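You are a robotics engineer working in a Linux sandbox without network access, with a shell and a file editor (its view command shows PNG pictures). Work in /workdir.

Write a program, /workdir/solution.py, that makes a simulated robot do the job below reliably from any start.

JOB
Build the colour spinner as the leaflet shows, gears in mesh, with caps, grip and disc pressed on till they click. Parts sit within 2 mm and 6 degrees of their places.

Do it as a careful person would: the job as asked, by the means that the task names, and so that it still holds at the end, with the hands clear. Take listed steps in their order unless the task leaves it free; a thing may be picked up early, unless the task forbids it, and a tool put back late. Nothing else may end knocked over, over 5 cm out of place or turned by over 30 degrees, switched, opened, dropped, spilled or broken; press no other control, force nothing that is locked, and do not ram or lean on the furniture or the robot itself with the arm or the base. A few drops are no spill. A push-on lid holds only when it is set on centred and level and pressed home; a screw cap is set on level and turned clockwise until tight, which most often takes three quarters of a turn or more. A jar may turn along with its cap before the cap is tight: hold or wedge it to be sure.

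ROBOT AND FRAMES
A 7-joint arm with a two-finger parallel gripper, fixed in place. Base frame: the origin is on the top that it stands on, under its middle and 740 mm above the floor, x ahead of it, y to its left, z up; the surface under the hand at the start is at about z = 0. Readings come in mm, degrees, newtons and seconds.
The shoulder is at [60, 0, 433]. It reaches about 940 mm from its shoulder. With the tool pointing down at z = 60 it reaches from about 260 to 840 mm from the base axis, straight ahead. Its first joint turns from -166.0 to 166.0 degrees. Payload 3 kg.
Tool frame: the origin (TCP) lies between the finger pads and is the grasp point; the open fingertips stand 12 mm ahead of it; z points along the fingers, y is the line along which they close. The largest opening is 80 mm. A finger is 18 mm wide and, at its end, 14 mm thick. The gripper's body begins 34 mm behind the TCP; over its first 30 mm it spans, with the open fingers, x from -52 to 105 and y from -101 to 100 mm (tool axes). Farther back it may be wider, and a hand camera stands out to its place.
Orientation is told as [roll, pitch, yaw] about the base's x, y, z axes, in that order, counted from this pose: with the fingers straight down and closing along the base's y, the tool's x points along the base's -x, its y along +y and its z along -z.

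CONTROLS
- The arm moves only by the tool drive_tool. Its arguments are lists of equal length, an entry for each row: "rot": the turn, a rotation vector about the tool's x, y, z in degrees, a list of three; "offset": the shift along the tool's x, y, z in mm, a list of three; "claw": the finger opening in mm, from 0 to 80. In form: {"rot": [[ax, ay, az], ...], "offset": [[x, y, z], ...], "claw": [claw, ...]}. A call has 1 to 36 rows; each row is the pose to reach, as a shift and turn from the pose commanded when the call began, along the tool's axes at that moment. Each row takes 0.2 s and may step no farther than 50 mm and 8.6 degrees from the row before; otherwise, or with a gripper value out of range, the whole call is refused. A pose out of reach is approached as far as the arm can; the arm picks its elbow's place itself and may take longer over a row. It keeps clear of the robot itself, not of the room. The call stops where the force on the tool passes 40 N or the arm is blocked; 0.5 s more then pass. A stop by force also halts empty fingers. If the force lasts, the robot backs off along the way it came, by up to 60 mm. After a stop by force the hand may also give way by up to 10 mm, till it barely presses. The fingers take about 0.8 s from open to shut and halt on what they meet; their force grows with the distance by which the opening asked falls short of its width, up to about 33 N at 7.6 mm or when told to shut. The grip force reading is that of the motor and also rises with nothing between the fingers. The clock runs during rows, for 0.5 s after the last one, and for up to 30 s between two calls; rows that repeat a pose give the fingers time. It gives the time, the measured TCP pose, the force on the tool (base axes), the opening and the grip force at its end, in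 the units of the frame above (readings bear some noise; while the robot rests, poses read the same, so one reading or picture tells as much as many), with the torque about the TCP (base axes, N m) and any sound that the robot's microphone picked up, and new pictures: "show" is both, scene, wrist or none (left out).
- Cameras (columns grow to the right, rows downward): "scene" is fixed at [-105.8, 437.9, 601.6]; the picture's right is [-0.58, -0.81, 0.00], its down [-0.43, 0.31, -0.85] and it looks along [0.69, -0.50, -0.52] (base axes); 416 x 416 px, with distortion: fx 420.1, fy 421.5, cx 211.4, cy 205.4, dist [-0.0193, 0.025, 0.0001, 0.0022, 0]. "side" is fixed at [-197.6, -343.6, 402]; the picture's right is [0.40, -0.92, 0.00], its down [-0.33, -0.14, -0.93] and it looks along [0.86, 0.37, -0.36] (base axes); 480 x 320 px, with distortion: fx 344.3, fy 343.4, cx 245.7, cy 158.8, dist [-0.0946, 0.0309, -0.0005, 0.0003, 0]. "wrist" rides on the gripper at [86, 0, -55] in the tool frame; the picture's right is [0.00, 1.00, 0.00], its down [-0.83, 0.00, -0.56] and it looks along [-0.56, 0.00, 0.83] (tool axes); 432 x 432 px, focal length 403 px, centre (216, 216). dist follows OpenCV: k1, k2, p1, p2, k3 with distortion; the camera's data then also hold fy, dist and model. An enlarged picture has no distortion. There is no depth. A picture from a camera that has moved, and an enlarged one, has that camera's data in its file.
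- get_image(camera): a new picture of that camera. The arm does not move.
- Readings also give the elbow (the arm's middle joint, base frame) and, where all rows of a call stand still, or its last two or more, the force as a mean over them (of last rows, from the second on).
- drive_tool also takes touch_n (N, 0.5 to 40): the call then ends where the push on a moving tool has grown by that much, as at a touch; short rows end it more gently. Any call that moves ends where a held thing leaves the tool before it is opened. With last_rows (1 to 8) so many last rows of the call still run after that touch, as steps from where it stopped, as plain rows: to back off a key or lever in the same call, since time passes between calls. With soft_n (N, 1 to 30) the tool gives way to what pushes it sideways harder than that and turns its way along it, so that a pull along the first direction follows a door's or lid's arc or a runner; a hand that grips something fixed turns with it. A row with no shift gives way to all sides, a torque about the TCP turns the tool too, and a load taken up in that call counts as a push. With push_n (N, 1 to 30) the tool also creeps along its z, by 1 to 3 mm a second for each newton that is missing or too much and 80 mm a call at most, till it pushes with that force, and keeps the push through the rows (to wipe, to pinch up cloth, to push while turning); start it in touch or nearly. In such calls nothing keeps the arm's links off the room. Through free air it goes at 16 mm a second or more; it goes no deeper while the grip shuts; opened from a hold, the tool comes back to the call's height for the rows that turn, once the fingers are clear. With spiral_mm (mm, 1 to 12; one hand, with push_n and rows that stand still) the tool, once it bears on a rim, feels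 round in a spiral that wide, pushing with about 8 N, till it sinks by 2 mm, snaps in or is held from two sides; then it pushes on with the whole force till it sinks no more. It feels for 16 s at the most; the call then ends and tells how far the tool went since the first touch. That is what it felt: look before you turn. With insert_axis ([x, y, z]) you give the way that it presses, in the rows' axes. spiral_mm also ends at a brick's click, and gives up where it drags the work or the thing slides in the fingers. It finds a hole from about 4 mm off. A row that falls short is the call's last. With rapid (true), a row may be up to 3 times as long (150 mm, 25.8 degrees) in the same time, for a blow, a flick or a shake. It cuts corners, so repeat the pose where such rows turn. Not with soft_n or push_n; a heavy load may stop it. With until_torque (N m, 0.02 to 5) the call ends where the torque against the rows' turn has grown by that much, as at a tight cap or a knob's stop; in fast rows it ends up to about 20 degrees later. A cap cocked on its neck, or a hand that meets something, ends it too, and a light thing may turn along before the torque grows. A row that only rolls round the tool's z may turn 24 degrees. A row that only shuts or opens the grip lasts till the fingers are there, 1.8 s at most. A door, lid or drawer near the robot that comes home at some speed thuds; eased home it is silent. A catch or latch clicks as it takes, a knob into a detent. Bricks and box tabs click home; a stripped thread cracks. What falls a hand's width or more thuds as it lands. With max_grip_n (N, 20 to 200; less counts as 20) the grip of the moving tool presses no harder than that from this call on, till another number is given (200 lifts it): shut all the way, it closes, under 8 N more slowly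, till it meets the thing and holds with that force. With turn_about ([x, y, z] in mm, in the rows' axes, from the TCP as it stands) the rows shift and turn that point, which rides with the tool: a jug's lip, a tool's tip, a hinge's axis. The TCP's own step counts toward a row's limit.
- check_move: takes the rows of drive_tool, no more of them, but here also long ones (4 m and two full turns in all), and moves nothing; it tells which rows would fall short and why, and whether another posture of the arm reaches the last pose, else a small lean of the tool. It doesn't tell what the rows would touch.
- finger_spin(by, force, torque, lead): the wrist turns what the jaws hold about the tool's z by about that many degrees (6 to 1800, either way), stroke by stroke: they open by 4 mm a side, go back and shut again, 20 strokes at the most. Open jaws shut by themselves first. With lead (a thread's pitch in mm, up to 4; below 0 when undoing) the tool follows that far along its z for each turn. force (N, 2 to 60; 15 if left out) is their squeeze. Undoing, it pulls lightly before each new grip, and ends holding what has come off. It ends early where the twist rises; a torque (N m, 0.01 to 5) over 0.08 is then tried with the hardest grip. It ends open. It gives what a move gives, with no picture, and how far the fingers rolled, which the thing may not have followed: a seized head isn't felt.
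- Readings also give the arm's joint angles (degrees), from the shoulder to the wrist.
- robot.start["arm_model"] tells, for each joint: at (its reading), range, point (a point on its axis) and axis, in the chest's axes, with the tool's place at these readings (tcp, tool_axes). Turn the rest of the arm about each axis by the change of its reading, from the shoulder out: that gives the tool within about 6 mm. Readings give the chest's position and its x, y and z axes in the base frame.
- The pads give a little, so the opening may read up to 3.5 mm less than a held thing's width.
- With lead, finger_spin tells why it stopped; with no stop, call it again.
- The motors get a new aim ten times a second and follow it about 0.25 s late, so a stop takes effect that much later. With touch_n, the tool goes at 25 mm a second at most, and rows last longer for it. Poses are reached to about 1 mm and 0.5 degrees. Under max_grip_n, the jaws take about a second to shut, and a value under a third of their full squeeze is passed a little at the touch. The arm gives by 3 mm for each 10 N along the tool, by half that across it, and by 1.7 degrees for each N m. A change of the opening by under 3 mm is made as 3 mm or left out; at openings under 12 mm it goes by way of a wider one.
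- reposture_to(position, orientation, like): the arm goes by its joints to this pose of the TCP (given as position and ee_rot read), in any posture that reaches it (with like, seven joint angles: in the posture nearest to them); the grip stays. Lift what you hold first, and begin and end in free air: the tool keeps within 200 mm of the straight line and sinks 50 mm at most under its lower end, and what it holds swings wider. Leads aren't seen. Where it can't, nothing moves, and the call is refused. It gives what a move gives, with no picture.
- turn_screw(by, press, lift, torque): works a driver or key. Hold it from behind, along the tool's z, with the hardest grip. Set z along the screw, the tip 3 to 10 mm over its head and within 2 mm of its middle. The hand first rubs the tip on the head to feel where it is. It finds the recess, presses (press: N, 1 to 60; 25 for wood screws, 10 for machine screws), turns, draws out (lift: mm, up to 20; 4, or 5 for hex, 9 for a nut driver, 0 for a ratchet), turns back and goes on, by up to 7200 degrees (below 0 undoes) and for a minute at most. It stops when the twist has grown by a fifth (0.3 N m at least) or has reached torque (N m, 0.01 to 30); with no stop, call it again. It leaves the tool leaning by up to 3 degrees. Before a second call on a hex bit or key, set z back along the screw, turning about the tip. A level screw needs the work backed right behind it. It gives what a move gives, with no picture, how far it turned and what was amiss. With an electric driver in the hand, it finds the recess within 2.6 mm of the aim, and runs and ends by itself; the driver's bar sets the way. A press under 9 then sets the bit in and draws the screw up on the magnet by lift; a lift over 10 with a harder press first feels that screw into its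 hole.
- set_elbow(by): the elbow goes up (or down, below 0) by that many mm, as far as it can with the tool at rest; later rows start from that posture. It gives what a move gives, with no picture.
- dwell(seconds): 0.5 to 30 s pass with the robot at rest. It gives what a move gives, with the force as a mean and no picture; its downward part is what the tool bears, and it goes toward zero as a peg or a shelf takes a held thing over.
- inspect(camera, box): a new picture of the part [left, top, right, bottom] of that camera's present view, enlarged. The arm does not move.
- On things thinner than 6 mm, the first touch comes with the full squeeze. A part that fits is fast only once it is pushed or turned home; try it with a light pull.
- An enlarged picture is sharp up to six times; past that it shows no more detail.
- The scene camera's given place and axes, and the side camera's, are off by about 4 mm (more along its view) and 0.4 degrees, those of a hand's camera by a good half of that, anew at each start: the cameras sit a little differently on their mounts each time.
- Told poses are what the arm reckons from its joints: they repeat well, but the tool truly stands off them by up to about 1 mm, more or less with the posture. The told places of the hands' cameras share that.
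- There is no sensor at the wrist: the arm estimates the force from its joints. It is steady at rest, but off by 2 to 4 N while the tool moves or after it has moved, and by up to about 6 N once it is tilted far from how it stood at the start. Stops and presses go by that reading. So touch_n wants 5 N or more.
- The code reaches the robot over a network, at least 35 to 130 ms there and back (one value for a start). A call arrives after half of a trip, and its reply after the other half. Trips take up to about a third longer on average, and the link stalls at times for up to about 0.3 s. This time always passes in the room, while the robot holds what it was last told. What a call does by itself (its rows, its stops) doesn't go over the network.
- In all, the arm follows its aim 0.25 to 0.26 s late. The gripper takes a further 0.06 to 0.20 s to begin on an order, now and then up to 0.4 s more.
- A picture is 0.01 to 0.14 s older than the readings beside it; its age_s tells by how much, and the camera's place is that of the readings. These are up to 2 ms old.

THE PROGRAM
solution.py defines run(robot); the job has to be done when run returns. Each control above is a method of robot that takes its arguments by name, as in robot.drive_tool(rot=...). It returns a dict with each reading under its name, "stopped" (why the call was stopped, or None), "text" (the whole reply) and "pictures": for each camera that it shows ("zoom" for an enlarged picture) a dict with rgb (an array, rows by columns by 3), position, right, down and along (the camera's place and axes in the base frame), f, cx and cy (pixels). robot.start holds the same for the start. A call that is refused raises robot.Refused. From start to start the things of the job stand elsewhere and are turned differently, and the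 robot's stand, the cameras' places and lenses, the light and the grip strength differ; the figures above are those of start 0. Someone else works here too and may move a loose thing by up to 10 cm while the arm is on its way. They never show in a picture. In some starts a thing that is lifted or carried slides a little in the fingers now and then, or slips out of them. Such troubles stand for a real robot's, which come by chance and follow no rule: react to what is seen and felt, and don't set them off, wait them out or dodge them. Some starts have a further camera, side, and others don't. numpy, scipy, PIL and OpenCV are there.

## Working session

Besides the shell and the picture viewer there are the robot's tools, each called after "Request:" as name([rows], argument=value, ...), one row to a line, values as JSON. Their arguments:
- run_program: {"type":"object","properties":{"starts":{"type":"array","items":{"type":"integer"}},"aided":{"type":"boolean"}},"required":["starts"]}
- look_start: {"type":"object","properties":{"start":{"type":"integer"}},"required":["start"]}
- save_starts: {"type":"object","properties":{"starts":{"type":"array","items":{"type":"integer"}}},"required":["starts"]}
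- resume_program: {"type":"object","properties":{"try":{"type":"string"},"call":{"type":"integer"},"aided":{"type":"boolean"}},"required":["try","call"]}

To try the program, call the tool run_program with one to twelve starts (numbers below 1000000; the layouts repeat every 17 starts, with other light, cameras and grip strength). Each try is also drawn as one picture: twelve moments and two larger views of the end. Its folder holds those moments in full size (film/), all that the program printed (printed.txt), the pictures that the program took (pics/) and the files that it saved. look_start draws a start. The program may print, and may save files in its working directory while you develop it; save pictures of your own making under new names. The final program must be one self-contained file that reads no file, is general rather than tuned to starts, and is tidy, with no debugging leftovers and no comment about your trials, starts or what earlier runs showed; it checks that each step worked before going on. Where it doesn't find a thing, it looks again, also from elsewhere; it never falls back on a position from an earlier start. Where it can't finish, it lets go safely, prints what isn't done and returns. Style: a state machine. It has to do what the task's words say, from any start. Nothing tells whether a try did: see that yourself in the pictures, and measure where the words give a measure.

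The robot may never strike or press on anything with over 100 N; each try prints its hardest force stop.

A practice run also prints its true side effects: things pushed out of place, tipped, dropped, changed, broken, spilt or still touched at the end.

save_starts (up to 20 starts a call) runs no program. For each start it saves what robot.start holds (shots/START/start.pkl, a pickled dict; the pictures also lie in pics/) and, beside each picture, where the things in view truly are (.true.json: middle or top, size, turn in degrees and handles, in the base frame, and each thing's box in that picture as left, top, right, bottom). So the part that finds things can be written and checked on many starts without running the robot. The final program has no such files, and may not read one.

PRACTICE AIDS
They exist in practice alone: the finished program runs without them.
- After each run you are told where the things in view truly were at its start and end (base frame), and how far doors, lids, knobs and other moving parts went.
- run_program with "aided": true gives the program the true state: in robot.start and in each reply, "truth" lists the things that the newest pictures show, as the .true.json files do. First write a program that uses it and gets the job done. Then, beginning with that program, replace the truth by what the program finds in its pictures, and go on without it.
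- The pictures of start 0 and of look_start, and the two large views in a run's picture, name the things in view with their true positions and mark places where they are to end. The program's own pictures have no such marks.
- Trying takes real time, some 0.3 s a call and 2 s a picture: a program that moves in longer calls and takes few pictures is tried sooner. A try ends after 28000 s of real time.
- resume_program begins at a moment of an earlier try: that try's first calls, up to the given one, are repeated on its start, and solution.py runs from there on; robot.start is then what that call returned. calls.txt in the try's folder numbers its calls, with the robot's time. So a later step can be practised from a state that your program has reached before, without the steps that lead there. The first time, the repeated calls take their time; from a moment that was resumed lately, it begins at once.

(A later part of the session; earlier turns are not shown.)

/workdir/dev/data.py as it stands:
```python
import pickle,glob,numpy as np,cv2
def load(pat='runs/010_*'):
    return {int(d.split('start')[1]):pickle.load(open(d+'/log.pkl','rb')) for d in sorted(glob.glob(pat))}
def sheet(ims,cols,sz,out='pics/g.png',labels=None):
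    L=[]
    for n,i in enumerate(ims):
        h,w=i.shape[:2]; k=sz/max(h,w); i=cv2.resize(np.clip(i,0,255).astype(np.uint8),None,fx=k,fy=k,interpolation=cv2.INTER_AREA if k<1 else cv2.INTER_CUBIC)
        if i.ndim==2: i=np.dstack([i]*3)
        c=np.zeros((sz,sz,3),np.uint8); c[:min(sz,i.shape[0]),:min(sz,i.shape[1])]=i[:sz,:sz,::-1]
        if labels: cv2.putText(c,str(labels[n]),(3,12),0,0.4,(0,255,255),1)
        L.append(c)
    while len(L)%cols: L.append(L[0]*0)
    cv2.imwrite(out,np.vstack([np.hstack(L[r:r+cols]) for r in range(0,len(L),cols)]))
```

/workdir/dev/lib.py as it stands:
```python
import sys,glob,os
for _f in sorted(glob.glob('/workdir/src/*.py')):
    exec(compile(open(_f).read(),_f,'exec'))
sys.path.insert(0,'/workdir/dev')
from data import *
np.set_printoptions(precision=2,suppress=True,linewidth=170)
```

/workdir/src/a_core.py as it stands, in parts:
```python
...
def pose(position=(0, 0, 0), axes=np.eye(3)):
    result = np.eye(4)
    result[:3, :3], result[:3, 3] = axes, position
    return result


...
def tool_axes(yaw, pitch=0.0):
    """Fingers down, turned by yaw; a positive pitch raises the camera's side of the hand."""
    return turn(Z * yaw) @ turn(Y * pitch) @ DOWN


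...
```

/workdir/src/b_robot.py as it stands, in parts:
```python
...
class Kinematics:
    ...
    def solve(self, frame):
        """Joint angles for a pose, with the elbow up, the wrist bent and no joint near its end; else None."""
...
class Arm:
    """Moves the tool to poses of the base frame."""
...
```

```bash
cd /workdir && cat src/e_fit.py src/f_spot.py src/h_eye.py
```

```text
# ---------------------------------------------------------------- fitting a part's outline to a picture

INNER, OUTER, HOLE = range(3)
CHANCE = 0.25
GOOD_FIT, SURE_FIT = 0.45, 0.58


@dataclass
class Outline:
    """Points of a part's visible edges, their outward normals in the picture, and the sorts of these edges."""
    points: np.ndarray
    normals: np.ndarray
    sorts: np.ndarray


@dataclass
class Fit:
    """A fitted pose. Quality is the mean evidence on its outline; merit also grows with the outline's length."""
    frame: np.ndarray
    quality: float = 0.0
    merit: float = 0.0


def best_of(fits):
    return max(fits, key=lambda fit: fit.merit)


def spun(frame, angle):
    return frame @ pose(axes=turn(Z * angle))


def outline(shape, frame, view, density, blockers=()):
    """The edges that a part at this pose shows, with so many points to a length of its size."""
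    eye = apply(inverse(frame), view.eye)
    pieces = [piece for piece in shape.pieces if piece.facing * unit(eye - piece.corners[0])[2] >= 0.15 * piece.hole]
    pieces.sort(key=lambda piece: (-abs(eye[2] - piece.level), -gap(piece.corners.mean(0), eye)))
    middle = apply(frame, shape.middle)
    centre, zoom = view.project(middle), 150 / (shape.size * view.scale(middle))
    corners = np.vstack([piece.corners for piece in pieces])
    pixels = (view.project(apply(frame, corners)) - centre) * zoom + 200
    canvas = np.zeros((400, 400), np.uint8)
    segments, first = [], 0
    for number, piece in enumerate(pieces, 1):
        last = first + len(piece.corners)
        hull = first + cv2.convexHull(pixels[first:last].astype(np.float32), returnPoints=False)[:, 0]
        cv2.fillConvexPoly(canvas, np.round(pixels[hull] * 16).astype(np.int32), number, shift=4)
        segments += [(start, end, number, piece.hole) for start, end in zip(hull, np.roll(hull, -1))]
        first = last
    segments = np.array(segments)
    lengths = np.linalg.norm(pixels[segments[:, 1]] - pixels[segments[:, 0]], axis=1) + 1e-9
    marks = np.arange(0.5, lengths.sum() - 0.5, 150 / density)
    chosen = np.searchsorted(np.cumsum(lengths), marks)
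    starts, ends, owners, holes = segments[chosen].T
    share = ((marks - np.cumsum(lengths)[chosen]) / lengths[chosen] + 1)[:, None]
    points, spots = [values[starts] * (1 - share) + values[ends] * share for values in (corners, pixels)]
    normals = (pixels[ends] - pixels[starts])[:, ::-1] * (1, -1) / lengths[chosen, None]

    def drawn(offset):
        columns, rows = np.clip(np.round(spots + offset * normals), 0, 399).astype(int).T
        return canvas[rows, columns]

    keep = (drawn(-1.5) <= owners) & (drawn(2.5) < owners) & view.shows((spots - 200) / zoom + centre, 4)
    keep[keep] = ~view.hidden(apply(frame, points[keep]), blockers)
    sorts = np.where(holes, HOLE, np.where(drawn(2.5), INNER, OUTER))
    return Outline(points[keep], normals[keep], sorts[keep])


def slopes(view, kind, sigma):
    """The steps across and down the picture: of its three channels, as shares, and of its likeness to the part."""
    sigma, rgb = max(sigma, 0.8), view.rgb
    layers = np.dstack([blurred(rgb, sigma), 2 * blurred(likeness(blurred(rgb, sigma), kind.colour), 2 * sigma)])
    levels = np.dstack([blurred(rgb, 6 * sigma) + 12, np.ones_like(rgb[..., 0])])
    return [cv2.Sobel(layers, -1, *order, scale=2.5 * np.hypot(sigma, 1.3) / 8) / levels for order in ((1, 0), (0, 1))]


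def evidence(across, down, normals, sorts):
    """Evidence for edges, and the steps across them.

    A silhouette has the part's colour on its inside, and a hole is darker than its rim.
    """
    cos, sin = normals[..., :1], normals[..., 1:]
    normal, along = across * cos + down * sin, down * cos - across * sin
    step = np.linalg.norm(normal[..., :3], axis=-1)
    edge = np.maximum(step - 0.8 * np.linalg.norm(along[..., :3], axis=-1), 0)
    edge /= edge + 0.12
    signed = normal / (np.abs(normal) + np.abs(along) + 0.12)
    return np.choose(sorts, [0.8 * edge, edge * (0.55 - 0.55 * signed[..., 3]), signed[..., :3].mean(-1)]), step


class Fitter:
    """Fits one kind of part, expected within slack mm of a spot, to a picture."""

    def __init__(self, view, kind, spot, slack, blockers=()):
        self.view, self.shape, self.blockers = view, kind.shape, blockers
        self.scale = view.scale(spot)
        self.slopes = slopes(view, kind, 0.12 * self.scale)
        cell = max(0.3, kind.shape.size / 45)
        self.stride, self.span = cell * self.scale, int(slack / cell) + 1
        ticks = [np.arange(-self.span, size / self.stride + self.span + 1) * self.stride for size in view.size]
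        across, down = [sample(layer, np.stack(np.meshgrid(*ticks), -1), 0) for layer in slopes(view, kind, self.stride)]
        maps = np.array([[evidence(across, down, normal[:2], sort)[0] for normal in ring(1, 0, 16)]
                         for sort in (INNER, OUTER, HOLE)], np.float32)
        self.windows = np.lib.stride_tricks.sliding_window_view(maps, (2 * self.span + 1,) * 2, (2, 3))

    def slide(self, guess):
        """Slides the outline of a guessed pose over the picture, at the same height, to where it fits best."""
        line = outline(self.shape, guess, self.view, 9, self.blockers)
        if len(line.points) < 12:
            return Fit(guess)
        columns, rows = np.round(self.view.project(apply(guess, line.points)) / self.stride).astype(int).T
        ways = np.round(np.arctan2(line.normals[:, 1], line.normals[:, 0]) * 8 / np.pi).astype(int) % 16
        _, quality, _, cell = cv2.minMaxLoc(self.windows[line.sorts, ways, rows, columns].mean(0))
        middle = apply(guess, self.shape.middle)
        moved = self.view.ground(self.view.project(middle) + (np.array(cell) - self.span) * self.stride, middle[2])
        return Fit(shifted(guess, moved - middle), quality, (quality - CHANCE) * len(line.points))

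    def profile(self, frame, line, offsets):
        pixels = self.view.project(apply(frame, line.points))[:, None] + offsets[:, None] * line.normals[:, None]
        return evidence(*[sample(layer, pixels, 0) for layer in self.slopes], line.normals[:, None], line.sorts[:, None])

    def score(self, frame):
        line = outline(self.shape, frame, self.view, 25, self.blockers)
        if len(line.points) < 30:
            return Fit(frame)
        quality = float(self.profile(frame, line, np.array([-0.08, 0, 0.08]) * self.scale)[0].max(1).mean())
        return Fit(frame, quality, (quality - CHANCE) * len(line.points))

    def grain(self, frame):
        """How well the shading on the wall of a lying part runs along its axis, from -1 to 1."""
        axis, middle = frame[:3, 2], apply(frame, self.shape.middle)
        side = unit(np.cross(axis, self.view.eye - middle))
        wall = ring(self.shape.radius, 0, 36)[4:15, :2] @ np.array([side, np.cross(side, axis)])
        pixels = self.view.project(middle + wall[:, None] + np.outer(np.linspace(-0.3, 0.3, 7) * self.shape.height, axis))
        cos, sin = unit(self.view.project(middle + axis) - self.view.project(middle))
        across, down = [sample(layer, pixels, 0)[..., :3] for layer in self.slopes]
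        lengthwise, crosswise = np.abs(across * cos + down * sin).mean(), np.abs(down * cos - across * sin).mean()
        return float((crosswise - lengthwise) / (crosswise + lengthwise + 0.02))

    def refine(self, first, freedom, axes):
        """Settles a pose on the nearest edges. Freedom holds the likely shifts and turns along the axes."""
        middle = apply(first, self.shape.middle)
        spread = np.r_[freedom, 10.0 if self.shape.pitch else 1e-3]

        def posed(values):
            values = values * spread
            rotation = turn(axes @ values[3:6]) @ first[:3, :3] @ turn(Z * values[6])
            return pose(middle + axes @ values[:3] - rotation @ self.shape.middle, rotation)

        values = np.zeros(7)
        for reach in (1.2, 0.8, 0.5, 0.35, 0.25):
            line = outline(self.shape, posed(values), self.view, 25, self.blockers)
            if len(line.points) < 30:
                return Fit(first)
            offsets = np.linspace(-reach, reach, 25)
            strength, step = self.profile(posed(values), line, offsets * self.scale)
            strength *= (step >= np.roll(step, 1, 1)) & (step > np.roll(step, -1, 1)) & (np.abs(offsets) < reach)
            peak = (strength * (1 - 0.4 * (offsets / reach) ** 2)).argmax(1)
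            weights = np.maximum(strength[np.arange(len(peak)), peak], 0) * 2800 / len(peak)
            pixels = [self.view.project(apply(posed(values + 1e-3 * step), line.points)) for step in np.eye(8, 7)]
            rates = ((pixels[:7] - pixels[7]) * line.normals).sum(-1) / (1e-3 * self.scale)
            change = np.zeros(7)
            for width in (reach, reach / 2, reach / 3):
                trusted = rates * weights / (1 + ((offsets[peak] - change @ rates) / width) ** 2)
                change = np.linalg.solve(trusted @ rates.T + np.eye(7), trusted @ offsets[peak] - values)
            values += change
        return self.score(posed(values))

    def fit(self, guesses, freedom, axes=np.eye(3), slide=True, any_spin=True):
        """The best fit near any of the guessed poses, with the turn of its teeth."""
        pitch, period = self.shape.pitch, self.shape.period
        if pitch:
            guesses = [spun(guess, pitch * share) for guess in guesses for share in (0, 1 / 3, 2 / 3)]
        starts = sorted(((self.slide(guess), guess) for guess in guesses), key=lambda start: -start[0].merit)[:3]
        best = best_of(self.refine(fit.frame if slide else guess, freedom, axes) for fit, guess in starts)
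        if any_spin and pitch and period > pitch and best.merit > 0:
            best = best_of(self.score(spun(best.frame, angle)) for angle in np.arange(0, period, pitch))
            best = self.refine(best.frame, freedom, axes)
        return best


def centred(shape, middle, axes):
    return pose(middle - axes @ shape.middle, axes)


def fit_loose(view, kind, spot, bench, slack, blockers=(), last_axis=Z):
    """Fits a part that rests on the board or the table, upright or otherwise, near the ray through a spot."""
    shape, fitter, resting = kind.shape, Fitter(view, kind, spot, slack, blockers), (5, 5, 0.15, 0.3, 0.3, 10)
    attitudes = [([np.eye(3)], shape.height / 2, 1.0), ([turn(X * 180)], shape.height / 2, 0.75)]
    if shape.lies:
        attitudes.append(([turn(Z * yaw) @ turn(Y * shape.lies[0]) for yaw in range(0, 360, 15)], shape.lies[1], 1.0))
    fits = [Fit(centred(shape, spot, np.eye(3)))]
    for (turns, height, odds), level in product(attitudes, bench.board[2, 3] + np.array([0, BOARD_TOP, PLATE_TOP])):
        middle = view.ground(view.project(spot), level + height)
        if bench.support(middle, -slack - 5) <= level <= bench.support(middle, slack + 5):
            fit = fitter.fit([centred(shape, middle, axes) for axes in turns], resting)
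            if len(turns) > 1 and len(shape.tiers) == 1:
                others = [centred(shape, apply(fit.frame, shape.middle), turn(Z * yaw) @ fit.frame[:3, :3]) for yaw in (90, 180, 270)]
                fit = max([fit] + [fitter.refine(other, resting, np.eye(3)) for other in others],
                          key=lambda fit: fit.merit * (1 + 0.2 * fitter.grain(fit.frame) + 0.04 * fit.frame[:3, 2] @ last_axis))
            middle = apply(fit.frame, shape.middle)
            rests = bench.support(middle, -4) <= level <= bench.support(middle, 4)
            fits.append(Fit(fit.frame, fit.quality, fit.merit * odds * (1.0 if rests else 0.7)))
    best = best_of(fits)
    if shape.pitch or best.quality < GOOD_FIT:
        for first in sorted(fits, key=lambda fit: -fit.merit)[:2]:
            middle, axes = apply(first.frame, shape.middle), first.frame[:3, :3]
            leans = [turn(way * lean) @ axes for way in ring(1, 0, 8) for lean in (12, 24)] + [axes]
            fit = fitter.fit([centred(shape, middle, lean) for lean in leans], (5, 5, 4, 6, 6, 10))
            fits.append(Fit(fit.frame, fit.quality, fit.merit * (0.85 if fit.frame[2, 2] > -0.7 else 0.6)))
    return best_of(fits)


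# ---------------------------------------------------------------- spotting things from above

def spot_parts(view, bench, kinds, blockers):
    """Places where a patch stands out like one of the kinds of parts, as (contrast, kind, place)."""
    spacing, border = 1.5, 40
    points = grid(bench.board, (-500, -260), (500, 300), spacing, BOARD_TOP)
    pixels = view.project(points)
    rgb, grey = sample(view.rgb, pixels), board_grey(view, bench.board)[1]
    on_plate = np.any([(np.abs(apply(inverse(bench.plate), view.ground(pixels, z))[..., :2]) < PLATE[1][:2] + 4).all(-1)
                       for z in (BOARD_TOP, PLATE_TOP)], axis=0)
    inner = (slice(border, -border),) * 2
    spots = []
    for kind in kinds:
        shape = kind.shape
        core = 0.7 * shape.radius if shape.lies is None else min(0.6 * shape.radius, 6)
        if kind.colour == 'rainbow':
            hues = np.log(rgb + 8) - np.log(rgb + 8).mean(-1, keepdims=True)
            contrast = (patch_mean(np.linalg.norm(hues, axis=-1), core / spacing)
                        - np.linalg.norm(patch_mean(hues, core / spacing), axis=-1) - 0.1)
        else:
            middle = patch_mean(likeness(rgb, kind.colour, grey) - np.float32(PLATE_DARKNESS) * (on_plate & (kind is BLACK_GRIP)), core / spacing)
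            offsets = np.round(ring((shape.size + core + 3) / spacing, 0, 12)[:, :2]).astype(int)
            round_about = np.sort([np.roll(middle, offset, (0, 1)) for offset in offsets], 0)
            contrast = np.minimum(middle - round_about[-4], middle + 0.25)
        contrast = blurred(contrast * view.shows(pixels, 3), 1.5)
        peaks = contrast == cv2.dilate(contrast, np.ones((int(2 * shape.size / spacing),) * 2))
        for row, column in np.argwhere((peaks & (contrast > 0.2))[inner]) + border:
            place = view.ground(pixels[row, column], bench.support(points[row, column]) + 0.6 * shape.height)
            if not view.hidden([place, view.ground(pixels[row, column], place[2] / 2)], blockers).any():
                spots.append((float(contrast[row, column]), kind, place))
    return spots


def patch_mean(image, radius):
    patch = cv2.getStructuringElement(cv2.MORPH_ELLIPSE, (2 * round(radius) + 1,) * 2).astype(np.float32)
    return cv2.filter2D(image, -1, patch / patch.sum())


def find_leaflet(views, plate):
    """The frame of the leaflet's lower edge, with y away from the plate, and how much of that edge was seen."""
    spacing, half = 2.0, int(LEAFLET_WIDTH / 4)
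    papers = []
    for view in views:
        papers.append(np.clip(4 * likeness(view.rgb, 'white', board_grey(view, plate)[1]), -1, 1))
    template = np.zeros((10, 2 * half + 21), np.float32)
    template[:5, 10:-10], template[6:9, 10:-10], template[6:9, :9], template[6:9, -9:] = -1 / 5, 1 / 3, -1 / 3, -1 / 3
    best = (0.0, None)
    for yaw in np.arange(-30, 30.1, 1.0):
        frame = plate @ pose((0, 180, 0), turn(Z * yaw))
        points = grid(frame, (-500, -120), (500, 120), spacing, 0)
        plans = np.array([sample(paper, view.project(points), 0) for view, paper in zip(views, papers)])
        scores = cv2.matchTemplate(plans.sum(0) / np.maximum((plans != 0).sum(0), 1).astype(np.float32), template, cv2.TM_CCORR)
        _, score, _, (column, row) = cv2.minMaxLoc(scores / (4 * half))
        if score > best[0]:
            best = (score, pose(points[row + 5, column + half + 10], frame[:3, :3]))
    return best


# ---------------------------------------------------------------- looking

class Eye:
    """Takes pictures with the wrist camera and finds the parts in them."""

    def __init__(self, arm, bench):
        self.arm, self.bench, self.camera = arm, bench, Camera()
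        self.whole = View(arm.robot.start['pictures']['wrist'], self.camera)
        self.mistakes = []

    def view_in(self, reply, name):
        view = View(reply['pictures'][name], self.camera)
        self.arm.compare(view.told)
        return view

    def picture(self):
        self.whole = self.view_in(self.arm.robot.get_image(camera='wrist'), 'wrist')
        return self.whole

    def zoom(self, target, radius):
        """An enlarged picture of what lies within a radius of a point."""
        local = apply(inverse(self.arm.at @ CAMERA_MOUNT @ self.camera.seat), target)
        f, size, depth = self.whole.f, self.whole.size, max(local[2], 1)
        half = int(np.clip(f * radius / depth, size.min() / 12, size.min() / 2 - 1))
        column, row = np.clip(size / 2 + f * local[:2] / depth, half, size - half).astype(int).tolist()
        box = [column - half, row - half, column + half, row + half]
        return self.view_in(self.arm.robot.inspect(camera='wrist', box=box), 'zoom')

    def fingers(self):
        inner = self.arm.opening / 2
        boxes = (((-9, inner + 1, -8), (9, inner + 14, TIP)), ((-11, inner + 8, -34), (11, inner + 27, -6)))
        return [Solid.box(spun(self.arm.at, side), *box) for side in (0, 180) for box in boxes]

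    def blockers(self, without=None):
        bench = self.bench
        slabs = [Solid.box(frame, low + 0.7, high - 0.7) for frame, (low, high) in ((bench.board, BOARD), (bench.plate, PLATE))]
        return self.fingers() + bench.tall_solids() + slabs + bench.axles() + bench.parts(without)

    def fit_loose(self, kind, spot, slack, known=None):
        view = self.zoom(spot, kind.shape.size + slack + 2)
        return fit_loose(view, kind, spot, self.bench, slack, self.blockers(known), known.frame[:3, 2] if known else Z)

    def scan(self, plate_too=False):
        """Notes the missing parts that are in view, each after a close look. Returns the whole picture."""
        bench, view = self.bench, self.picture()
        blockers = self.fingers() + bench.tall_solids() + [Solid.box(bench.plate, PLATE[0] - 3, PLATE[1] + (3, 3, 8))] * (not plate_too)
        spots = spot_parts(view, bench, bench.missing(SURE_FIT), blockers)
        tries = Counter()
        for _, kind, place in sorted(spots, key=lambda spot: (KINDS.index(spot[1]), -spot[0])):
            known = view.hidden([view.ground(view.project(place), place[2] / 2)], bench.parts())[0]
            mistaken = any(other is kind and gap(place, spot) < 12 for other, spot in self.mistakes)
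            whole = view.shows(view.project(place), kind.shape.size * view.scale(place))
            if kind in bench.missing(SURE_FIT) and whole and not known and not mistaken and tries[kind] < kind.count + 2:
                tries[kind] += 1
                fit = self.fit_loose(kind, place, 6 + 0.35 * kind.shape.height)
                if fit.quality > GOOD_FIT:
                    bench.note(Thing(kind, fit.frame, fit.quality))
        return view

    def locate(self, thing):
        """Measures anew the pose of a part near its last place; tells whether it is there."""
        if thing.perched:
            fit = self.fit_upright(thing, 4)
        else:
            fit = self.fit_loose(thing.kind, thing.middle, 8, thing)
        if fit.quality > GOOD_FIT:
            thing.frame, thing.quality = fit.frame, fit.quality
        return fit.quality > GOOD_FIT

    def fit_upright(self, thing, rise):
        """Fits a part on its axle, where it may sit up to rise mm higher than thought."""
        shape = thing.kind.shape
        view = self.zoom(thing.middle + Z * rise / 2, shape.size + rise / 2 + 5)
        fitter = Fitter(view, thing.kind, thing.middle, 1, self.fingers() + self.bench.parts(thing))
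        guesses = [shifted(thing.frame, Z * height) for height in np.arange(-3, rise + 1, 1.5)]
        return fitter.fit(guesses, (0.3, 0.3, 3, 1, 1, 1), slide=False)

    def fit_held(self, thing, held):
        """The pose of the held part in the hand, or None if the picture does not show it."""
        shape = thing.kind.shape
        middle = apply(self.arm.at @ held, shape.middle)
        view = self.zoom(middle, shape.size + 8)
        tool = view.told @ inverse(CAMERA_MOUNT)
        frame, across = tool @ held, tool[:3, 1]
        fitter = Fitter(view, thing.kind, middle, 1, self.fingers())
        pivot = apply(tool, 3 * Z)
        guesses = [pose(pivot, turn(across * pitch)) @ shifted(frame, frame[:3, 2] * slid - pivot)
                   for pitch in (0, -6, 6, -12, 12, -20, 20) for slid in np.arange(-9, 4, 1.5)]
        unmoved, moved = (fitter.fit(poses, (1, 0.3, 3, 1, 6, 1), tool[:3, :3], slide=False, any_spin=False)
                          for poses in ([frame], guesses))
        fit = moved if moved.merit > 1.06 * unmoved.merit else unmoved
        return inverse(tool) @ fit.frame if fit.quality > GOOD_FIT else None

    def sight(self, step):
        """Measures the axle's tip, or the part whose pin takes the step's part; tells whether it is about where it should be."""
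        bench, (x, top) = self.bench, AXLES[step.axle]
        if step.mate and step.clicks:
            target = bench.mate(step)
        else:
            target = Thing(AXLE_TIP, bench.plate @ pose((x, 0, top - AXLE_TIP.shape.height)))
        view = self.zoom(target.middle, target.kind.shape.size + 8)
        fitter = Fitter(view, target.kind, target.middle, 3, self.fingers() + bench.parts(target))
        fit = fitter.fit([target.frame], (2, 2, 0.1, 0.3, 0.3, 0.1))
        if fit.quality < GOOD_FIT or gap(fit.frame[:3, 3], target.frame[:3, 3]) > 2.5:
            return False
        bench.move_plate(shifted(bench.plate, (fit.frame - target.frame)[:3, 3] * (1, 1, 0)))
        target.frame = spun(target.frame, heading((inverse(target.frame) @ fit.frame)[:, 0]))
        return True

    def track_plate(self):
        """Measures the plate anew by its marks; tells whether they are near their last places."""
        bench = self.bench
        view, plate = self.zoom(apply(bench.plate, (-12, -15, PLATE_TOP)), 88), bench.plate
        for slack in (10, 3):
            marks = see_marks(view, plate, slack, self.blockers())
            if len(marks) < 3:
                return False
            plate, misfit = adjust([(view, marks)], plate)
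        if misfit < 0.5:
            bench.move_plate(plate)
        return misfit < 0.5
```

```bash
cd /workdir && cat src/i_builder.py; cat dev/tail.py; cat dev/t_plan.py; cat dev/bench.py
```

```text
# ---------------------------------------------------------------- the job

TOUCH = 16.0
PRESS, HARDEST_PRESS = 30.0, 40.0
MOST_VISITS = 20


class State(Enum):
    FIND_PLATE = auto()
    CALIBRATE = auto()
    SURVEY = auto()
    NEXT_STEP = auto()
    SEARCH = auto()
    APPROACH = auto()
    NUDGE = auto()
    GRASP = auto()
    CARRY = auto()
    SET_DOWN = auto()
    INSERT = auto()
    PRESS = auto()
    VERIFY = auto()
    LOST = auto()
    GIVE_UP = auto()
    FINISH = auto()
    END = auto()


class Builder:
    """The state machine. Each state is a method that returns the next state."""

    def __init__(self, robot):
        self.arm, self.bench = Arm(robot), Bench()
        self.eye, self.planner = Eye(self.arm, self.bench), Planner(self.arm, self.bench)
        self.step = self.thing = self.held = self.plan = self.last_seen = None
        self.plate_checked = False
        self.visits = Counter()

    def run(self):
        state = State.FIND_PLATE
        while state is not State.END:
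            self.visits[state] += 1
            if self.visits[state] > MOST_VISITS:
                state = {State.GIVE_UP: State.FINISH, State.FINISH: State.END}.get(state, State.GIVE_UP)
                continue
            try:
                state = getattr(self, state.name.lower())()
            except self.arm.robot.Refused:
                self.arm.rest()

    # -- moves that several states share

    def travel(self, goal, opening=OPEN):
        """Brings the hand to a pose by a way above the things; tells whether it got there."""
        arm, carried = self.arm, self.thing if self.held is not None else None
        arm.claw = arm.claw if carried else opening
        balls = np.vstack([body_balls(), finger_balls(round(arm.opening)), finger_balls(round(max(arm.opening, arm.claw)))])
        if carried:
            balls = np.vstack([balls, moved_balls(self.held, carried.kind.shape.balls)])
        arm.raise_elbow()
        path = self.planner.route(goal, balls, self.bench.solids(carried))
        feasible = path and arm.can_follow(path)
        if path and not feasible and arm.is_twisted():
            self.rise(balls, carried)
            arm.untwist()
            path = self.planner.route(goal, balls, self.bench.solids(carried))
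            feasible = path and arm.can_follow(path)
        arrived = feasible and arm.follow(path + [goal])
        if carried:
            carried.frame = arm.at @ self.held
        if not arrived:
            self.planner.failed.append(goal)
        return arrived

    def rise(self, balls, carried):
        """Comes out from under the stand and away from the leaflet."""
        top = self.planner.leg(self.arm.aim, 200, balls, self.bench.solids(carried), False)
        if top is not None:
            self.arm.move(top)

    def look_at(self, target, distance, yaws, slants):
        for _ in range(3):
            plan = self.planner.viewpoint(target, distance, yaws, slants, 0 if self.held is None else 14)
            if not plan:
                return False
            if self.travel(plan.tool):
                return self.arm.rest()
        return False

    def any_yaw(self):
        return heading(-self.arm.aim[:3, 0]) + np.arange(0, 360, 30)

    def measure_plate(self):
        """Measures the plate from the side of its letters; tells whether it was there."""
        plate = self.bench.plate
        yaws = heading(plate[:3, 1]) + np.array([0, 20, -20, 40, -40, 60, -60])
        if self.look_at(apply(plate, (0, -10, 35)), 200, yaws, (42, 32, 50, 20)) and self.eye.track_plate():
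            return True
        self.planner.failed.append(self.arm.aim)
        return False

    def track_plate(self):
        """Measures the plate. If it is not at its last place, looks for it from above."""
        bench, last = self.bench, self.bench.plate
        for _ in range(3):
            if self.measure_plate():
                return True
            if self.look_at(last[:3, 3], 450, self.any_yaw(), (0, 10, 20)):
                score, plate = find_plate(self.eye.picture())
                if score > 0.4 and distance_between(plate, last) < 150:
                    bench.move_plate(shifted(plate, Z * last[2, 3]))
                    if self.measure_plate():
                        return True
                    bench.move_plate(last)
        return False

    def reach_in(self):
        """Goes gently from over the part to the planned pose; backs out if something is in the way."""
        arm, plan = self.arm, self.plan
        arm.claw = plan.opening
        arm.move(plan.hover, plan.hover)
        if arm.move(plan.tool, plan.tool, step=5, touch_n=8) or arm.is_near(plan.tool, 2.5, 2):
            return True
        self.planner.failed.append(plan.hover)
        arm.move(plan.hover)
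        return False

    def holds(self):
        return abs(self.arm.opening + 1 - grip_width(self.thing.kind.shape, self.held)) < 3.5

    def let_go(self):
        """Opens the fingers a little and draws them back along their length."""
        arm = self.arm
        self.thing.frame, self.held = arm.at @ self.held, None
        arm.set_claw(self.plan.opening)
        arm.move(arm.aim @ pose(-Z * 14), step=7)
        arm.move(arm.aim @ pose(-Z * (HOVER - 14)))

    def lower(self, goal, force=TOUCH):
        """Goes down to a pose or to a touch; returns the height that is left."""
        self.arm.move(goal, goal, step=4, touch_n=force)
        return self.arm.at[2, 3] - goal[2, 3]

    def twist(self, angle):
        """Turns the held part about its axle."""
        axle = self.bench.seat(self.step)[0][:3, 3]
        self.arm.move(pose(axle, turn(Z * angle)) @ pose(-axle) @ self.arm.aim)

    # -- finding the kit

    def find_plate(self):
        arm, bench = self.arm, self.bench
        bench.plate = None
        if arm.at[2, 3] < 380:
            arm.move(shifted(arm.aim, Z * (390 - arm.aim[2, 3])))
        places = list(product((480, 640), sorted((0, 45, -45, 90, -90), key=lambda azimuth: abs(azimuth - arm.home_azimuth))))
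        radius, azimuth = places[(self.visits[State.FIND_PLATE] - 1) % len(places)]
        if self.look_at(turn(Z * azimuth) @ (radius, 0, 0), 570, [azimuth], (8, 16, 24)):
            view = self.eye.picture()
            score, plate = find_plate(view)
            if score > 0.6:
                bench.plate = bench.board = plate
                return State.CALIBRATE
        return State.FIND_PLATE

    def calibrate(self):
        """Measures the plate's place and the camera's seat from the marks on the plate, seen from several sides."""
        bench, camera = self.bench, self.eye.camera
        grey = board_grey(self.eye.whole, bench.plate)
        camera.gains = grey[1] / grey
        yaw, sightings = heading(-bench.plate[:3, 0]), []
        for turned, slant, distance in ((0, 34, 230), (0, 50, 230), (90, 34, 230), (90, 5, 230), (180, 34, 230), (180, 34, 170)):
            target = apply(bench.plate, (0, -15, PLATE_TOP))
            if self.look_at(target, distance, yaw + turned + np.array([0, -30, 30]), slant + np.array([0, -10, 10, -20])):
                view = self.eye.zoom(target, 95)
                sightings.append((view, see_marks(view, bench.plate, 10)))
                if sum(len(marks) for _, marks in sightings) >= 2:
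                    bench.plate, _ = adjust(sightings, bench.plate, camera)
        sightings = [(view, see_marks(view, bench.plate, 3, bench.axles())) for view, _ in sightings]
        if sum(len(marks) for _, marks in sightings) >= 12:
            bench.plate, misfit = adjust(sightings, bench.plate, camera)
            if misfit < 0.4:
                bench.board = bench.plate
                return State.SURVEY
        camera.seat = np.eye(4)
        return State.FIND_PLATE

    def survey(self):
        """Finds the leaflet and the parts from above."""
        bench = self.bench
        yaws = heading(-bench.plate[:3, 0]) + np.array([0, 180, 30, 150, -30, 210, 60, 120])
        if self.look_at(apply(bench.plate, (0, 60, 0)), 600, yaws, (0, 10, -10, 20)):
            score, leaflet = find_leaflet([self.eye.picture()], bench.plate)
            bench.leaflet = leaflet if score > 0.5 else None
        for x in (-220, 0, 220):
            if bench.missing(SURE_FIT) and self.look_at(apply(bench.plate, (x, 10, 0)), 470, yaws, (0, 10, -10, 20)):
                self.eye.scan()
        return State.SEARCH if bench.missing() else State.NEXT_STEP

    def search(self):
        """Looks for the missing parts: first round the place where one was last seen, then at all ground not yet seen."""
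        bench = self.bench
        cells = grid(bench.board, (-460, -200), (460, 240), 20, 8).reshape(-1, 3)
        cells = cells[np.min([solid.distance(cells) for solid in bench.tall_solids()], axis=0) > 0]
        origin = bench.plate[:3, 3] if self.last_seen is None else self.last_seen
        for slants in ((0, 15, 30, 45), (35, 50, 20)):
            unseen = cells
            while len(unseen) and bench.missing():
                near = np.linalg.norm(unseen[:, None] - unseen, axis=2) < 70
                target = unseen[np.argmax(near.sum(1) * np.exp(-np.linalg.norm(unseen - origin, axis=1) / 120))]
                done = np.linalg.norm(unseen - target, axis=1) < 45
                if self.look_at(target, 340, self.any_yaw(), slants):
                    view = self.eye.scan(plate_too=self.last_seen is not None)
                    done |= view.shows(view.project(unseen), 35) & ~view.hidden(unseen, self.eye.blockers())
                unseen = unseen[~done]
            self.eye.mistakes.clear()
        return State.NEXT_STEP if not self.step or bench.loose(self.step.kind) else State.GIVE_UP

    # -- one step of the leaflet

    def next_step(self):
        done = [thing.step for thing in self.bench.things]
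        step = next((step for step in STEPS if step not in done), None)
        if step is not self.step:
            self.step = step
            self.visits.clear()
            self.planner.failed.clear()
        if not step:
            return State.FINISH
        loose = self.bench.loose(step.kind)
        if not loose:
            return State.SEARCH
        self.thing = min(loose, key=lambda thing: gap(thing.middle, self.bench.plate[:3, 3]))
        return State.APPROACH

    def approach(self):
        """Brings the open hand over the part. The part is measured from there, or first from elsewhere if it is out of sight."""
        thing, plan = self.thing, self.planner.taking(self.thing, self.step)
        in_sight = plan and self.planner.sight_room(plan.hover, thing.middle) > 7
        if in_sight:
            if not (self.travel(plan.hover, plan.opening) and self.arm.rest()):
                return State.APPROACH
        elif not self.look_at(thing.middle, 190, self.any_yaw(), (34, 20, 45, 5)):
            return State.GIVE_UP
        if not self.eye.locate(thing):
            self.eye.mistakes.append((thing.kind, thing.middle))
            return State.LOST
        self.plan = self.planner.taking(thing, self.step)
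        if not self.plan:
            return State.APPROACH if in_sight else State.GIVE_UP
        there = self.arm.is_near(self.plan.hover, 10, 12) if in_sight else self.travel(self.plan.hover, self.plan.opening)
        if not there:
            return State.APPROACH
        return State.GRASP if self.plan.stroke is None else State.NUDGE

    def nudge(self):
        """Pushes the part to where it can be taken."""
        arm, plan = self.arm, self.plan
        if self.reach_in():
            arm.move(shifted(plan.tool, plan.stroke), step=2, touch_n=8)
            self.thing.frame = shifted(self.thing.frame, (arm.at - plan.tool)[:3, 3] * (1, 1, 0))
            arm.move(shifted(arm.aim, -3 * unit(plan.stroke)))
            arm.move(arm.aim @ pose(-Z * HOVER), step=20)
        return State.APPROACH

    def grasp(self):
        arm, plan = self.arm, self.plan
        if not self.reach_in():
            return State.APPROACH
        arm.set_claw(0)
        self.held = pinched(self.thing.kind.shape, inverse(plan.tool) @ self.thing.frame)
        if not self.holds():
            self.held = None
            arm.set_claw(plan.opening)
            arm.move(plan.hover)
            return State.APPROACH
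        if self.thing.perched and self.step.clicks:
            return State.PRESS
        rise = 8
        if self.thing.perched:
            rise += self.bench.seat(self.step)[1] - self.thing.frame[2, 3]
        arm.move(shifted(arm.aim, Z * rise), step=6)
        if arm.arrived:
            arm.move(shifted(plan.hover, Z * rise), step=20)
        self.thing.perched = self.plate_checked = False
        return State.CARRY

    def placing(self):
        return (self.planner.fitting(self.thing, self.held, self.step)
                or self.planner.setting_down(self.thing, self.held, self.step))

    def carry(self):
        """Brings the part over its place, and measures there how it sits in the fingers."""
        arm = self.arm
        plan = self.placing()
        if not plan:
            return State.GIVE_UP
        arrived = self.holds() and self.travel(plan.hover) and arm.rest()
        if not self.holds():
            return State.LOST
        if not arrived:
            return State.CARRY
        held = self.eye.fit_held(self.thing, self.held)
        self.held = self.held if held is None else held
        self.thing.frame = arm.at @ self.held
        if plan.final and not self.eye.sight(self.step) and not self.plate_checked:
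            self.plate_checked = True
            return State.CARRY if self.track_plate() else State.GIVE_UP
        self.plan = self.placing()
        if not (self.plan and arm.is_near(self.plan.hover, 12 if self.plan.final else 35, 20)):
            return State.CARRY
        return State.INSERT if self.plan.final else State.SET_DOWN

    def set_down(self):
        """Puts the part on the board, to take it again in a better way."""
        arm, plan, thing = self.arm, self.plan, self.thing
        arm.move(plan.hover, shifted(plan.tool, Z * 14), step=15)
        self.lower(plan.tool, 6)
        if not self.holds():
            return State.LOST
        self.let_go()
        thing.frame = settled(thing.kind.shape, thing.frame)
        return State.APPROACH

    def insert(self):
        """Lowers the part over its axle. It feels for the bore where it meets the tip, and for the gaps where it meets teeth."""
        arm, plan, step = self.arm, self.plan, self.step
        seat, tip = self.bench.seat(step)
        over = shifted(plan.tool, Z * (tip - (plan.tool @ self.held)[2, 3]))
        arm.move(shifted(over, Z * 28), step=15)
        for height in (10, 2.5):
            arm.move(*[shifted(over, Z * height)] * 2, step=12)
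            arm.make_up(0.5)
        goal, arm.clicks, last, remedies = shifted(plan.tool, -Z), 0, np.inf, 0
        while remedies < 5:
            left = self.lower(goal)
            if not self.holds():
                return State.LOST
            on_tip = (arm.at @ self.held)[2, 3] > tip - (1.2 if step.clicks else 3)
            if not on_tip and (left < 2.5 or step.clicks):
                break
            if last - left < 1:
                remedies += 1
                if on_tip and remedies > 1:
                    arm.move(shifted(arm.aim, Z * 20), step=8)
                    return State.CARRY
                if on_tip:
                    arm.press(10, spiral_mm=4)
                elif step.meshes:
                    arm.move(shifted(arm.aim, Z * 3))
                    self.twist(step.kind.shape.pitch * (-1) ** remedies * 0.3 * remedies)
            goal, last = shifted(arm.at, Z * (goal - arm.at)[2, 3]), left
        if step.clicks:
            return State.PRESS
        pin_astray = heading((inverse(seat) @ arm.at @ self.held)[:, 0])
        if step.kind.shape.cranked and left < 2.5 and 2 < abs(pin_astray) < 12:
            arm.move(shifted(arm.at, Z * 0.3))
            self.twist(-pin_astray)
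        self.let_go()
        return State.VERIFY

    def press(self):
        """Presses till the part clicks."""
        arm = self.arm
        for options in ({}, {'spiral_mm': 2}):
            if not arm.clicks:
                arm.press(PRESS, **options)
                arm.ease()
            if not arm.clicks:
                self.lower(shifted(arm.aim, -Z * 25), HARDEST_PRESS)
                arm.ease()
        self.thing.clicked, arm.clicks = arm.clicks > 0, 0
        self.let_go()
        return State.VERIFY

    def verify(self):
        """Looks whether the part sits at its place. One that should have clicked is pressed once more if it did not."""
        if not self.track_plate():
            return State.GIVE_UP
        thing, (seat, tip) = self.thing, self.bench.seat(self.step)
        thing.frame = spun(seat, heading((inverse(seat) @ thing.frame)[:, 0]))
        fit = self.eye.fit_upright(thing, tip - seat[2, 3])
        if fit.quality < GOOD_FIT and not thing.clicked:
            return State.LOST
        silent = self.step.clicks and self.visits[State.PRESS] < 2
        if not thing.clicked and (silent or fit.frame[2, 3] - seat[2, 3] > 1.5):
            thing.frame, thing.perched = fit.frame, True
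            return State.APPROACH
        thing.frame = spun(seat, heading((inverse(seat) @ fit.frame)[:, 0]))
        thing.step, thing.quality, thing.perched = self.step, 1.0, False
        return State.NEXT_STEP

    def lost(self):
        self.last_seen, self.held = self.thing.middle * (1, 1, 0), None
        self.bench.things.remove(self.thing)
        return State.SEARCH

    # -- the end

    def give_up(self):
        """Puts down what the hand holds."""
        arm = self.arm
        if self.held is not None:
            self.plan = self.planner.setting_down(self.thing, self.held, self.step)
            if not (self.plan and self.travel(self.plan.hover)):
                self.plan = Plan(0, shifted(arm.aim, -Z * arm.aim[2, 3]), opening=arm.opening + 10)
            self.lower(self.plan.tool, 6)
            self.let_go()
        return State.FINISH

    def finish(self):
        """Takes the hand clear, and tells what is not done."""
        arm = self.arm
        self.travel(shifted(arm.aim, Z * np.clip(200 - arm.aim[2, 3], 0, 120)))
        done = [thing.step for thing in self.bench.things]
        left = [str(step) for step in STEPS if step not in done]
        print('Not done: ' + '; '.join(left) if left else 'The colour spinner is built.')
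        return State.END


def run(robot):
    Builder(robot).run()


# ---- development only
import pickle, time, traceback
_L=open('log.txt','w'); _VIEWS=[]; _B=[None]
np.set_printoptions(precision=1,suppress=True,linewidth=200)
def log(*a): print(*a,file=_L,flush=True)
def _d(T): return '%s y%.0f p%.0f r%.0f'%(T[:3,3],lean_and_yaw(T[:3,:3])[1],np.degrees(np.arcsin(np.clip(T[2,0],-1,1))),np.degrees(np.arcsin(np.clip(T[2,1],-1,1))))
def _p(T):
    P=_B[0].bench.plate; F=inverse(P)@T; return '%s tilt%.1f spin%.1f'%(F[:3,3],angle_between(F[:3,2],Z),heading(F[:3,0] if F[2,2]>.7 else F[:3,2]))
class _Robot:
    def __init__(s,r): s.r=r; s.start=r.start; s.Refused=r.Refused; s.n=0; s.truth=[]
    def __getattr__(s,name):
        def call(**k):
            s.n+=1
            try: r=getattr(s.r,name)(**k)
            except s.r.Refused as e: log('   REFUSED',s.n,name,e); raise
            if name=='check_move':
                t=r if isinstance(r,str) else r['text']
                if 'would fall short' in t: log('   CHECK',s.n,t[:300])
                return t
            s.truth=r.get('truth',s.truth)
            if name in('get_image','inspect'): return r
            ex=[l for l in r['text'].split('\n') if l.split(':')[0] not in('time','position','ee_rot','contact_force','moment','opening','grasp_force','joint angles','elbow','chest position','chest axes','mean force','stops so far') and not l.startswith('joints allow')]
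            o={a:b for a,b in k.items() if a not in('rot','offset','claw','insert_axis')}
            if ex or (o and name!='dwell'): log('   #%d'%s.n,name[:5],o,'t%.0f'%r['time'],r['position'],'F',r['contact_force'],'op',r['opening'],' | '.join(e[:170].replace('the force on the tool changed by as much as was asked; the commanded pose now lies on the row\'s line, as far along as the tool got','touch') for e in ex))
            return r
        return call
def _wrap(cls,name,after):
    f=getattr(cls,name)
    def g(s,*a,**k):
        t=time.process_time(); r=f(s,*a,**k); after(s,r,a,time.process_time()-t); return r
    setattr(cls,name,g)
def _state(s,r,a,t): log('>',r.name,'#%d t%.0f cpu%.0f'%(s.arm.robot.n,s.arm.reply['time'],time.process_time()),s.step if r is State.APPROACH else '')
for _s in State:
    if _s is not State.END: _wrap(Builder,_s.name.lower(),_state)
_wrap(Builder,'travel',lambda s,r,a,t: r or log('   TRAVEL FAILED',_d(a[0]),'at',_d(s.arm.at),s.arm.reply['joint angles']))
_wrap(Arm,'untwist',lambda s,r,a,t: log('   UNTWIST',_d(s.at),s.reply['joint angles']))
_wrap(Planner,'route',lambda s,r,a,t: r or log('   NO ROUTE'))
for _n in('grasp','fitting','setting_down','end_grasp','nudge'):
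    _wrap(Planner,_n,lambda s,r,a,t,n=_n: len(a)>(2 if n=='grasp' else 3) or log('   plan',n,r and (_d(r.tool)+' c%.0f'%r.cost),'%.1fs'%t))
_zoom=Eye.zoom
def _z(s,*a):
    v=_zoom(s,*a); s.last=v; return v
Eye.zoom=_z
def _keep(s,tag,kind,frame,q,**k):
    v=s.last; n=len(_VIEWS); _VIEWS.append(dict(tag=tag,kind=kind.name,frame=frame,q=q,raw=v.raw.astype(np.uint8),told=v.told,f=v.f,centre=v.centre,at=s.arm.at,opening=s.arm.opening,plate=s.bench.plate,seat=s.camera.seat,gains=s.camera.gains,things=[(t.kind.name,t.frame) for t in s.bench.things],**k))
    tr=''
    if frame is not None:
        m=apply(frame,kind.shape.middle); c=[np.array(t['centre'])-m for t in s.arm.robot.truth if 'centre' in t and (t['name']==kind.name or t['name']=='double gear' and kind.shape is DOUBLE_GEAR)]
        if c: tr='truth-fit %s'%min(c,key=np.linalg.norm)
    return 'v%d %s %s q%.2f'%(n,tag,kind.name,q),tr
def _a(s,r,a,t): h,tr=_keep(s,'loose',a[0],r.frame,r.quality,spot=a[1],slack=a[2]); log('  ',h,_p(r.frame),tr,'%.1fs'%t)
_wrap(Eye,'fit_loose',_a)
def _b(s,r,a,t): h,tr=_keep(s,'upright',a[0].kind,r.frame,r.quality,guess=a[0].frame,rise=a[1]); log('  ',h,_p(r.frame),tr,'%.1fs'%t)
_wrap(Eye,'fit_upright',_b)
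_Q=[None]
_wrap(Fitter,'fit',lambda s,r,a,t:_Q.__setitem__(0,r))
def _c(s,r,a,t):
    h,tr=_keep(s,'held',a[0].kind,_Q[0].frame if r is None else s.last.told@inverse(CAMERA_MOUNT)@r,_Q[0].quality,guess=a[1]); g=a[0].kind.shape.grasp_point
    log('  ',h,'none' if r is None else 'moved %s turned %s'%(apply(r,g)-apply(a[1],g),swing(a[1][:3,2],r[:3,2])),tr,'%.1fs'%t)
_wrap(Eye,'fit_held',_c)
def _e(s,r,a,t):
    k=s.bench.mate(a[0]).kind if a[0].mate and a[0].clicks else AXLE_TIP
    h,tr=_keep(s,'sight',k,_Q[0].frame,_Q[0].quality); log('  ',h,r)
_wrap(Eye,'sight',_e)
_wrap(Eye,'track_plate',lambda s,r,a,t: r or log('  ',_keep(s,'PLATE NOT TRACKED',AXLE_TIP,None,0)))
_mp=Bench.move_plate
def _m(s,f): d=inverse(s.plate)@f; log('   plate moved %.2f %.2f %.2fdeg'%(d[0,3],d[1,3],heading(d[:3,0]))); _mp(s,f)
Bench.move_plate=_m
def run(robot):
    b=_B[0]=Builder(_Robot(robot))
    try: b.run()
    except Exception: traceback.print_exc(limit=-3,file=_L); print('CRASH',traceback.format_exc()[-300:])
    finally:
        _L.flush(); pickle.dump(dict(views=_VIEWS,plate=b.bench.plate,leaflet=b.bench.leaflet),open('views.pkl','wb'))
exec(open('dev/lib.py').read())
import time,json
D=load(); CAL=pickle.load(open('dev/cal.pkl','rb'))
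class R: start=pickle.load(open('shots/0/start.pkl','rb'))
def bench_of(s):
    d=D[s]; cam=Camera(); cam.seat,cam.gains,P=CAL[s]; b=Bench(); b.plate=b.board=P
    b.leaflet=find_leaflet([View(e['pic'],cam) for e in d['log'] if e['name']=='survey'],P)[1]
    for e in d['log']:
        if e['name']!='part': continue
        t=e['truth']; v=View(e['pic'],cam); C=np.array(t['centre'],float)
        if t['name']=='double gear':
            c=sample(v.rgb,v.project(C)[None,None]+[[[40,-40]]])[0,0]; kind=BLUE_GEAR if c[2]>c[0] else YELLOW_GEAR
        else: kind=[k for k in KINDS if k.name==t['name']][0]
        b.things.append(Thing(kind,fit_loose(v,kind,C,b,5).frame))
    return b
def desc(T):
    l,y=lean_and_yaw(T[:3,:3]); return 'yaw%4.0f pitch%3.0f roll%3.0f'%(y,np.degrees(np.arcsin(T[2,0])),np.degrees(np.arcsin(T[2,1])))
if __name__=='__main__':
  for s in map(int,sys.argv[1:]):
    b=bench_of(s); arm=Arm(R); pl=Planner(arm,b); print('--',s)
    for st in STEPS:
        th=b.loose(st.kind)[0]
        for n in range(4):
            t0=time.time(); g=pl.grasp(th,st); t1=time.time()
            if g is None: print(st,'NO GRASP',th.middle,'%.1fs'%(t1-t0)); break
            r=pl.route(g.hover,hand_balls(round(g.opening)),b.solids()); arm.aim=g.hover
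            held=inverse(g.tool)@th.frame; m=apply(held,th.kind.shape.middle); a=held[:3,2]*(1,0,1); held=centred(th.kind.shape,m*(1,0,1),turn(swing(held[:3,2],a))@held[:3,:3])
            p=pl.fitting(th,held,st) or pl.setting_down(th,held,st); t2=time.time()
            if lean_of(g.tool)>1 or not r or not p or not p.final or t2-t0>3 or p.cost>10: print('%-14s'%th.kind.name,desc(g.tool),'op%3.0f'%g.opening,held[:3,3],'|',(desc(p.tool)+(' FIT %.0f c%.0f'%((p.tool@held-b.seat(st)[0])[2,3],p.cost) if p.final else ' down t%.0f'%angle_between((p.tool@held)[:3,2],Z))) if p else 'NO PLACE','' if r else 'NO ROUTE','%.1f %.1fs'%(t1-t0,t2-t1))
            if not p: break
            if pl.route(p.hover,hand_balls(20),b.solids(th)) is None: print('  NO ROUTE 2')
            arm.aim=p.hover; F=p.tool@held
            if p.final: th.frame=F; break
            sh=th.kind.shape
            th.frame=pose((*F[:2,3],b.plate[2,3]+12)) if F[2,2]>.7 else centred(sh,np.r_[apply(F,sh.middle)[:2],b.plate[2,3]+12+sh.lies[1]],turn(Z*heading(F[:3,2]))@turn(Y*sh.lies[0]))
        if not (g and p and p.final): th.frame=b.seat(st)[0]
        th.step=st
exec(open('/workdir/dev/lib.py').read())
import pickle,time
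KN={k.name:k for k in KINDS}
BENCHES=pickle.load(open('/workdir/dev/benches.pkl','rb'))
class R: start=pickle.load(open('/workdir/shots/0/start.pkl','rb'))
def bench_of(s):
    d=BENCHES[s]; b=Bench(); b.plate=b.board=d['plate']; b.leaflet=d['leaflet']; b.things=[Thing(KN[k],f.copy()) for k,f in d['things']]; return b
def desc(T): return '%s y%.0f p%.0f r%.0f'%(T[:3,3].round(1),lean_and_yaw(T[:3,:3])[1],np.degrees(np.arcsin(np.clip(T[2,0],-1,1))),np.degrees(np.arcsin(np.clip(T[2,1],-1,1))))
```

```bash
cd /workdir && cat dev/lib.py; cat > /tmp/t1.py <<'EOF'
exec(open('/workdir/dev/bench.py').read())
arm=Arm(R); K=arm.kinematics
import re
src=open('/workdir/src/b_robot.py').read()
K2=type('K2',(Kinematics,),{})
for z in (15,30,60,100,150,250):
    row=[]
    for r in (300,350,400,450,500,550,600,650,700,750):
        j=K.solve(pose((r,0,z),tool_axes(0)))
        row.append('  -- ' if j is None else '%5.0f'%j[5])
    print(z,''.join(row))
print(K.low,K.high)
EOF
python3 /tmp/t1.py
```

```text
import sys,glob,os
for _f in sorted(glob.glob('/workdir/src/*.py')):
    exec(compile(open(_f).read(),_f,'exec'))
sys.path.insert(0,'/workdir/dev')
from data import *
np.set_printoptions(precision=2,suppress=True,linewidth=170)
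15   --   -23  -15  --   --   --    12   19   26   34
30   --   -21  -13  --   --   --    13   20   26   34
60   --   -17  -10  --   --     9   15   22   28   36
100   --   --   --   --   --    13   19   25   31   38
150   --   --   --    10   14   19   24   29   35   41
250   --   --    27   28   30   33   36   40   45   50
[-164.  -99. -164.    6. -164.  -33. -209.] [164.  99. 164. 174. 164. 179. 119.]
```

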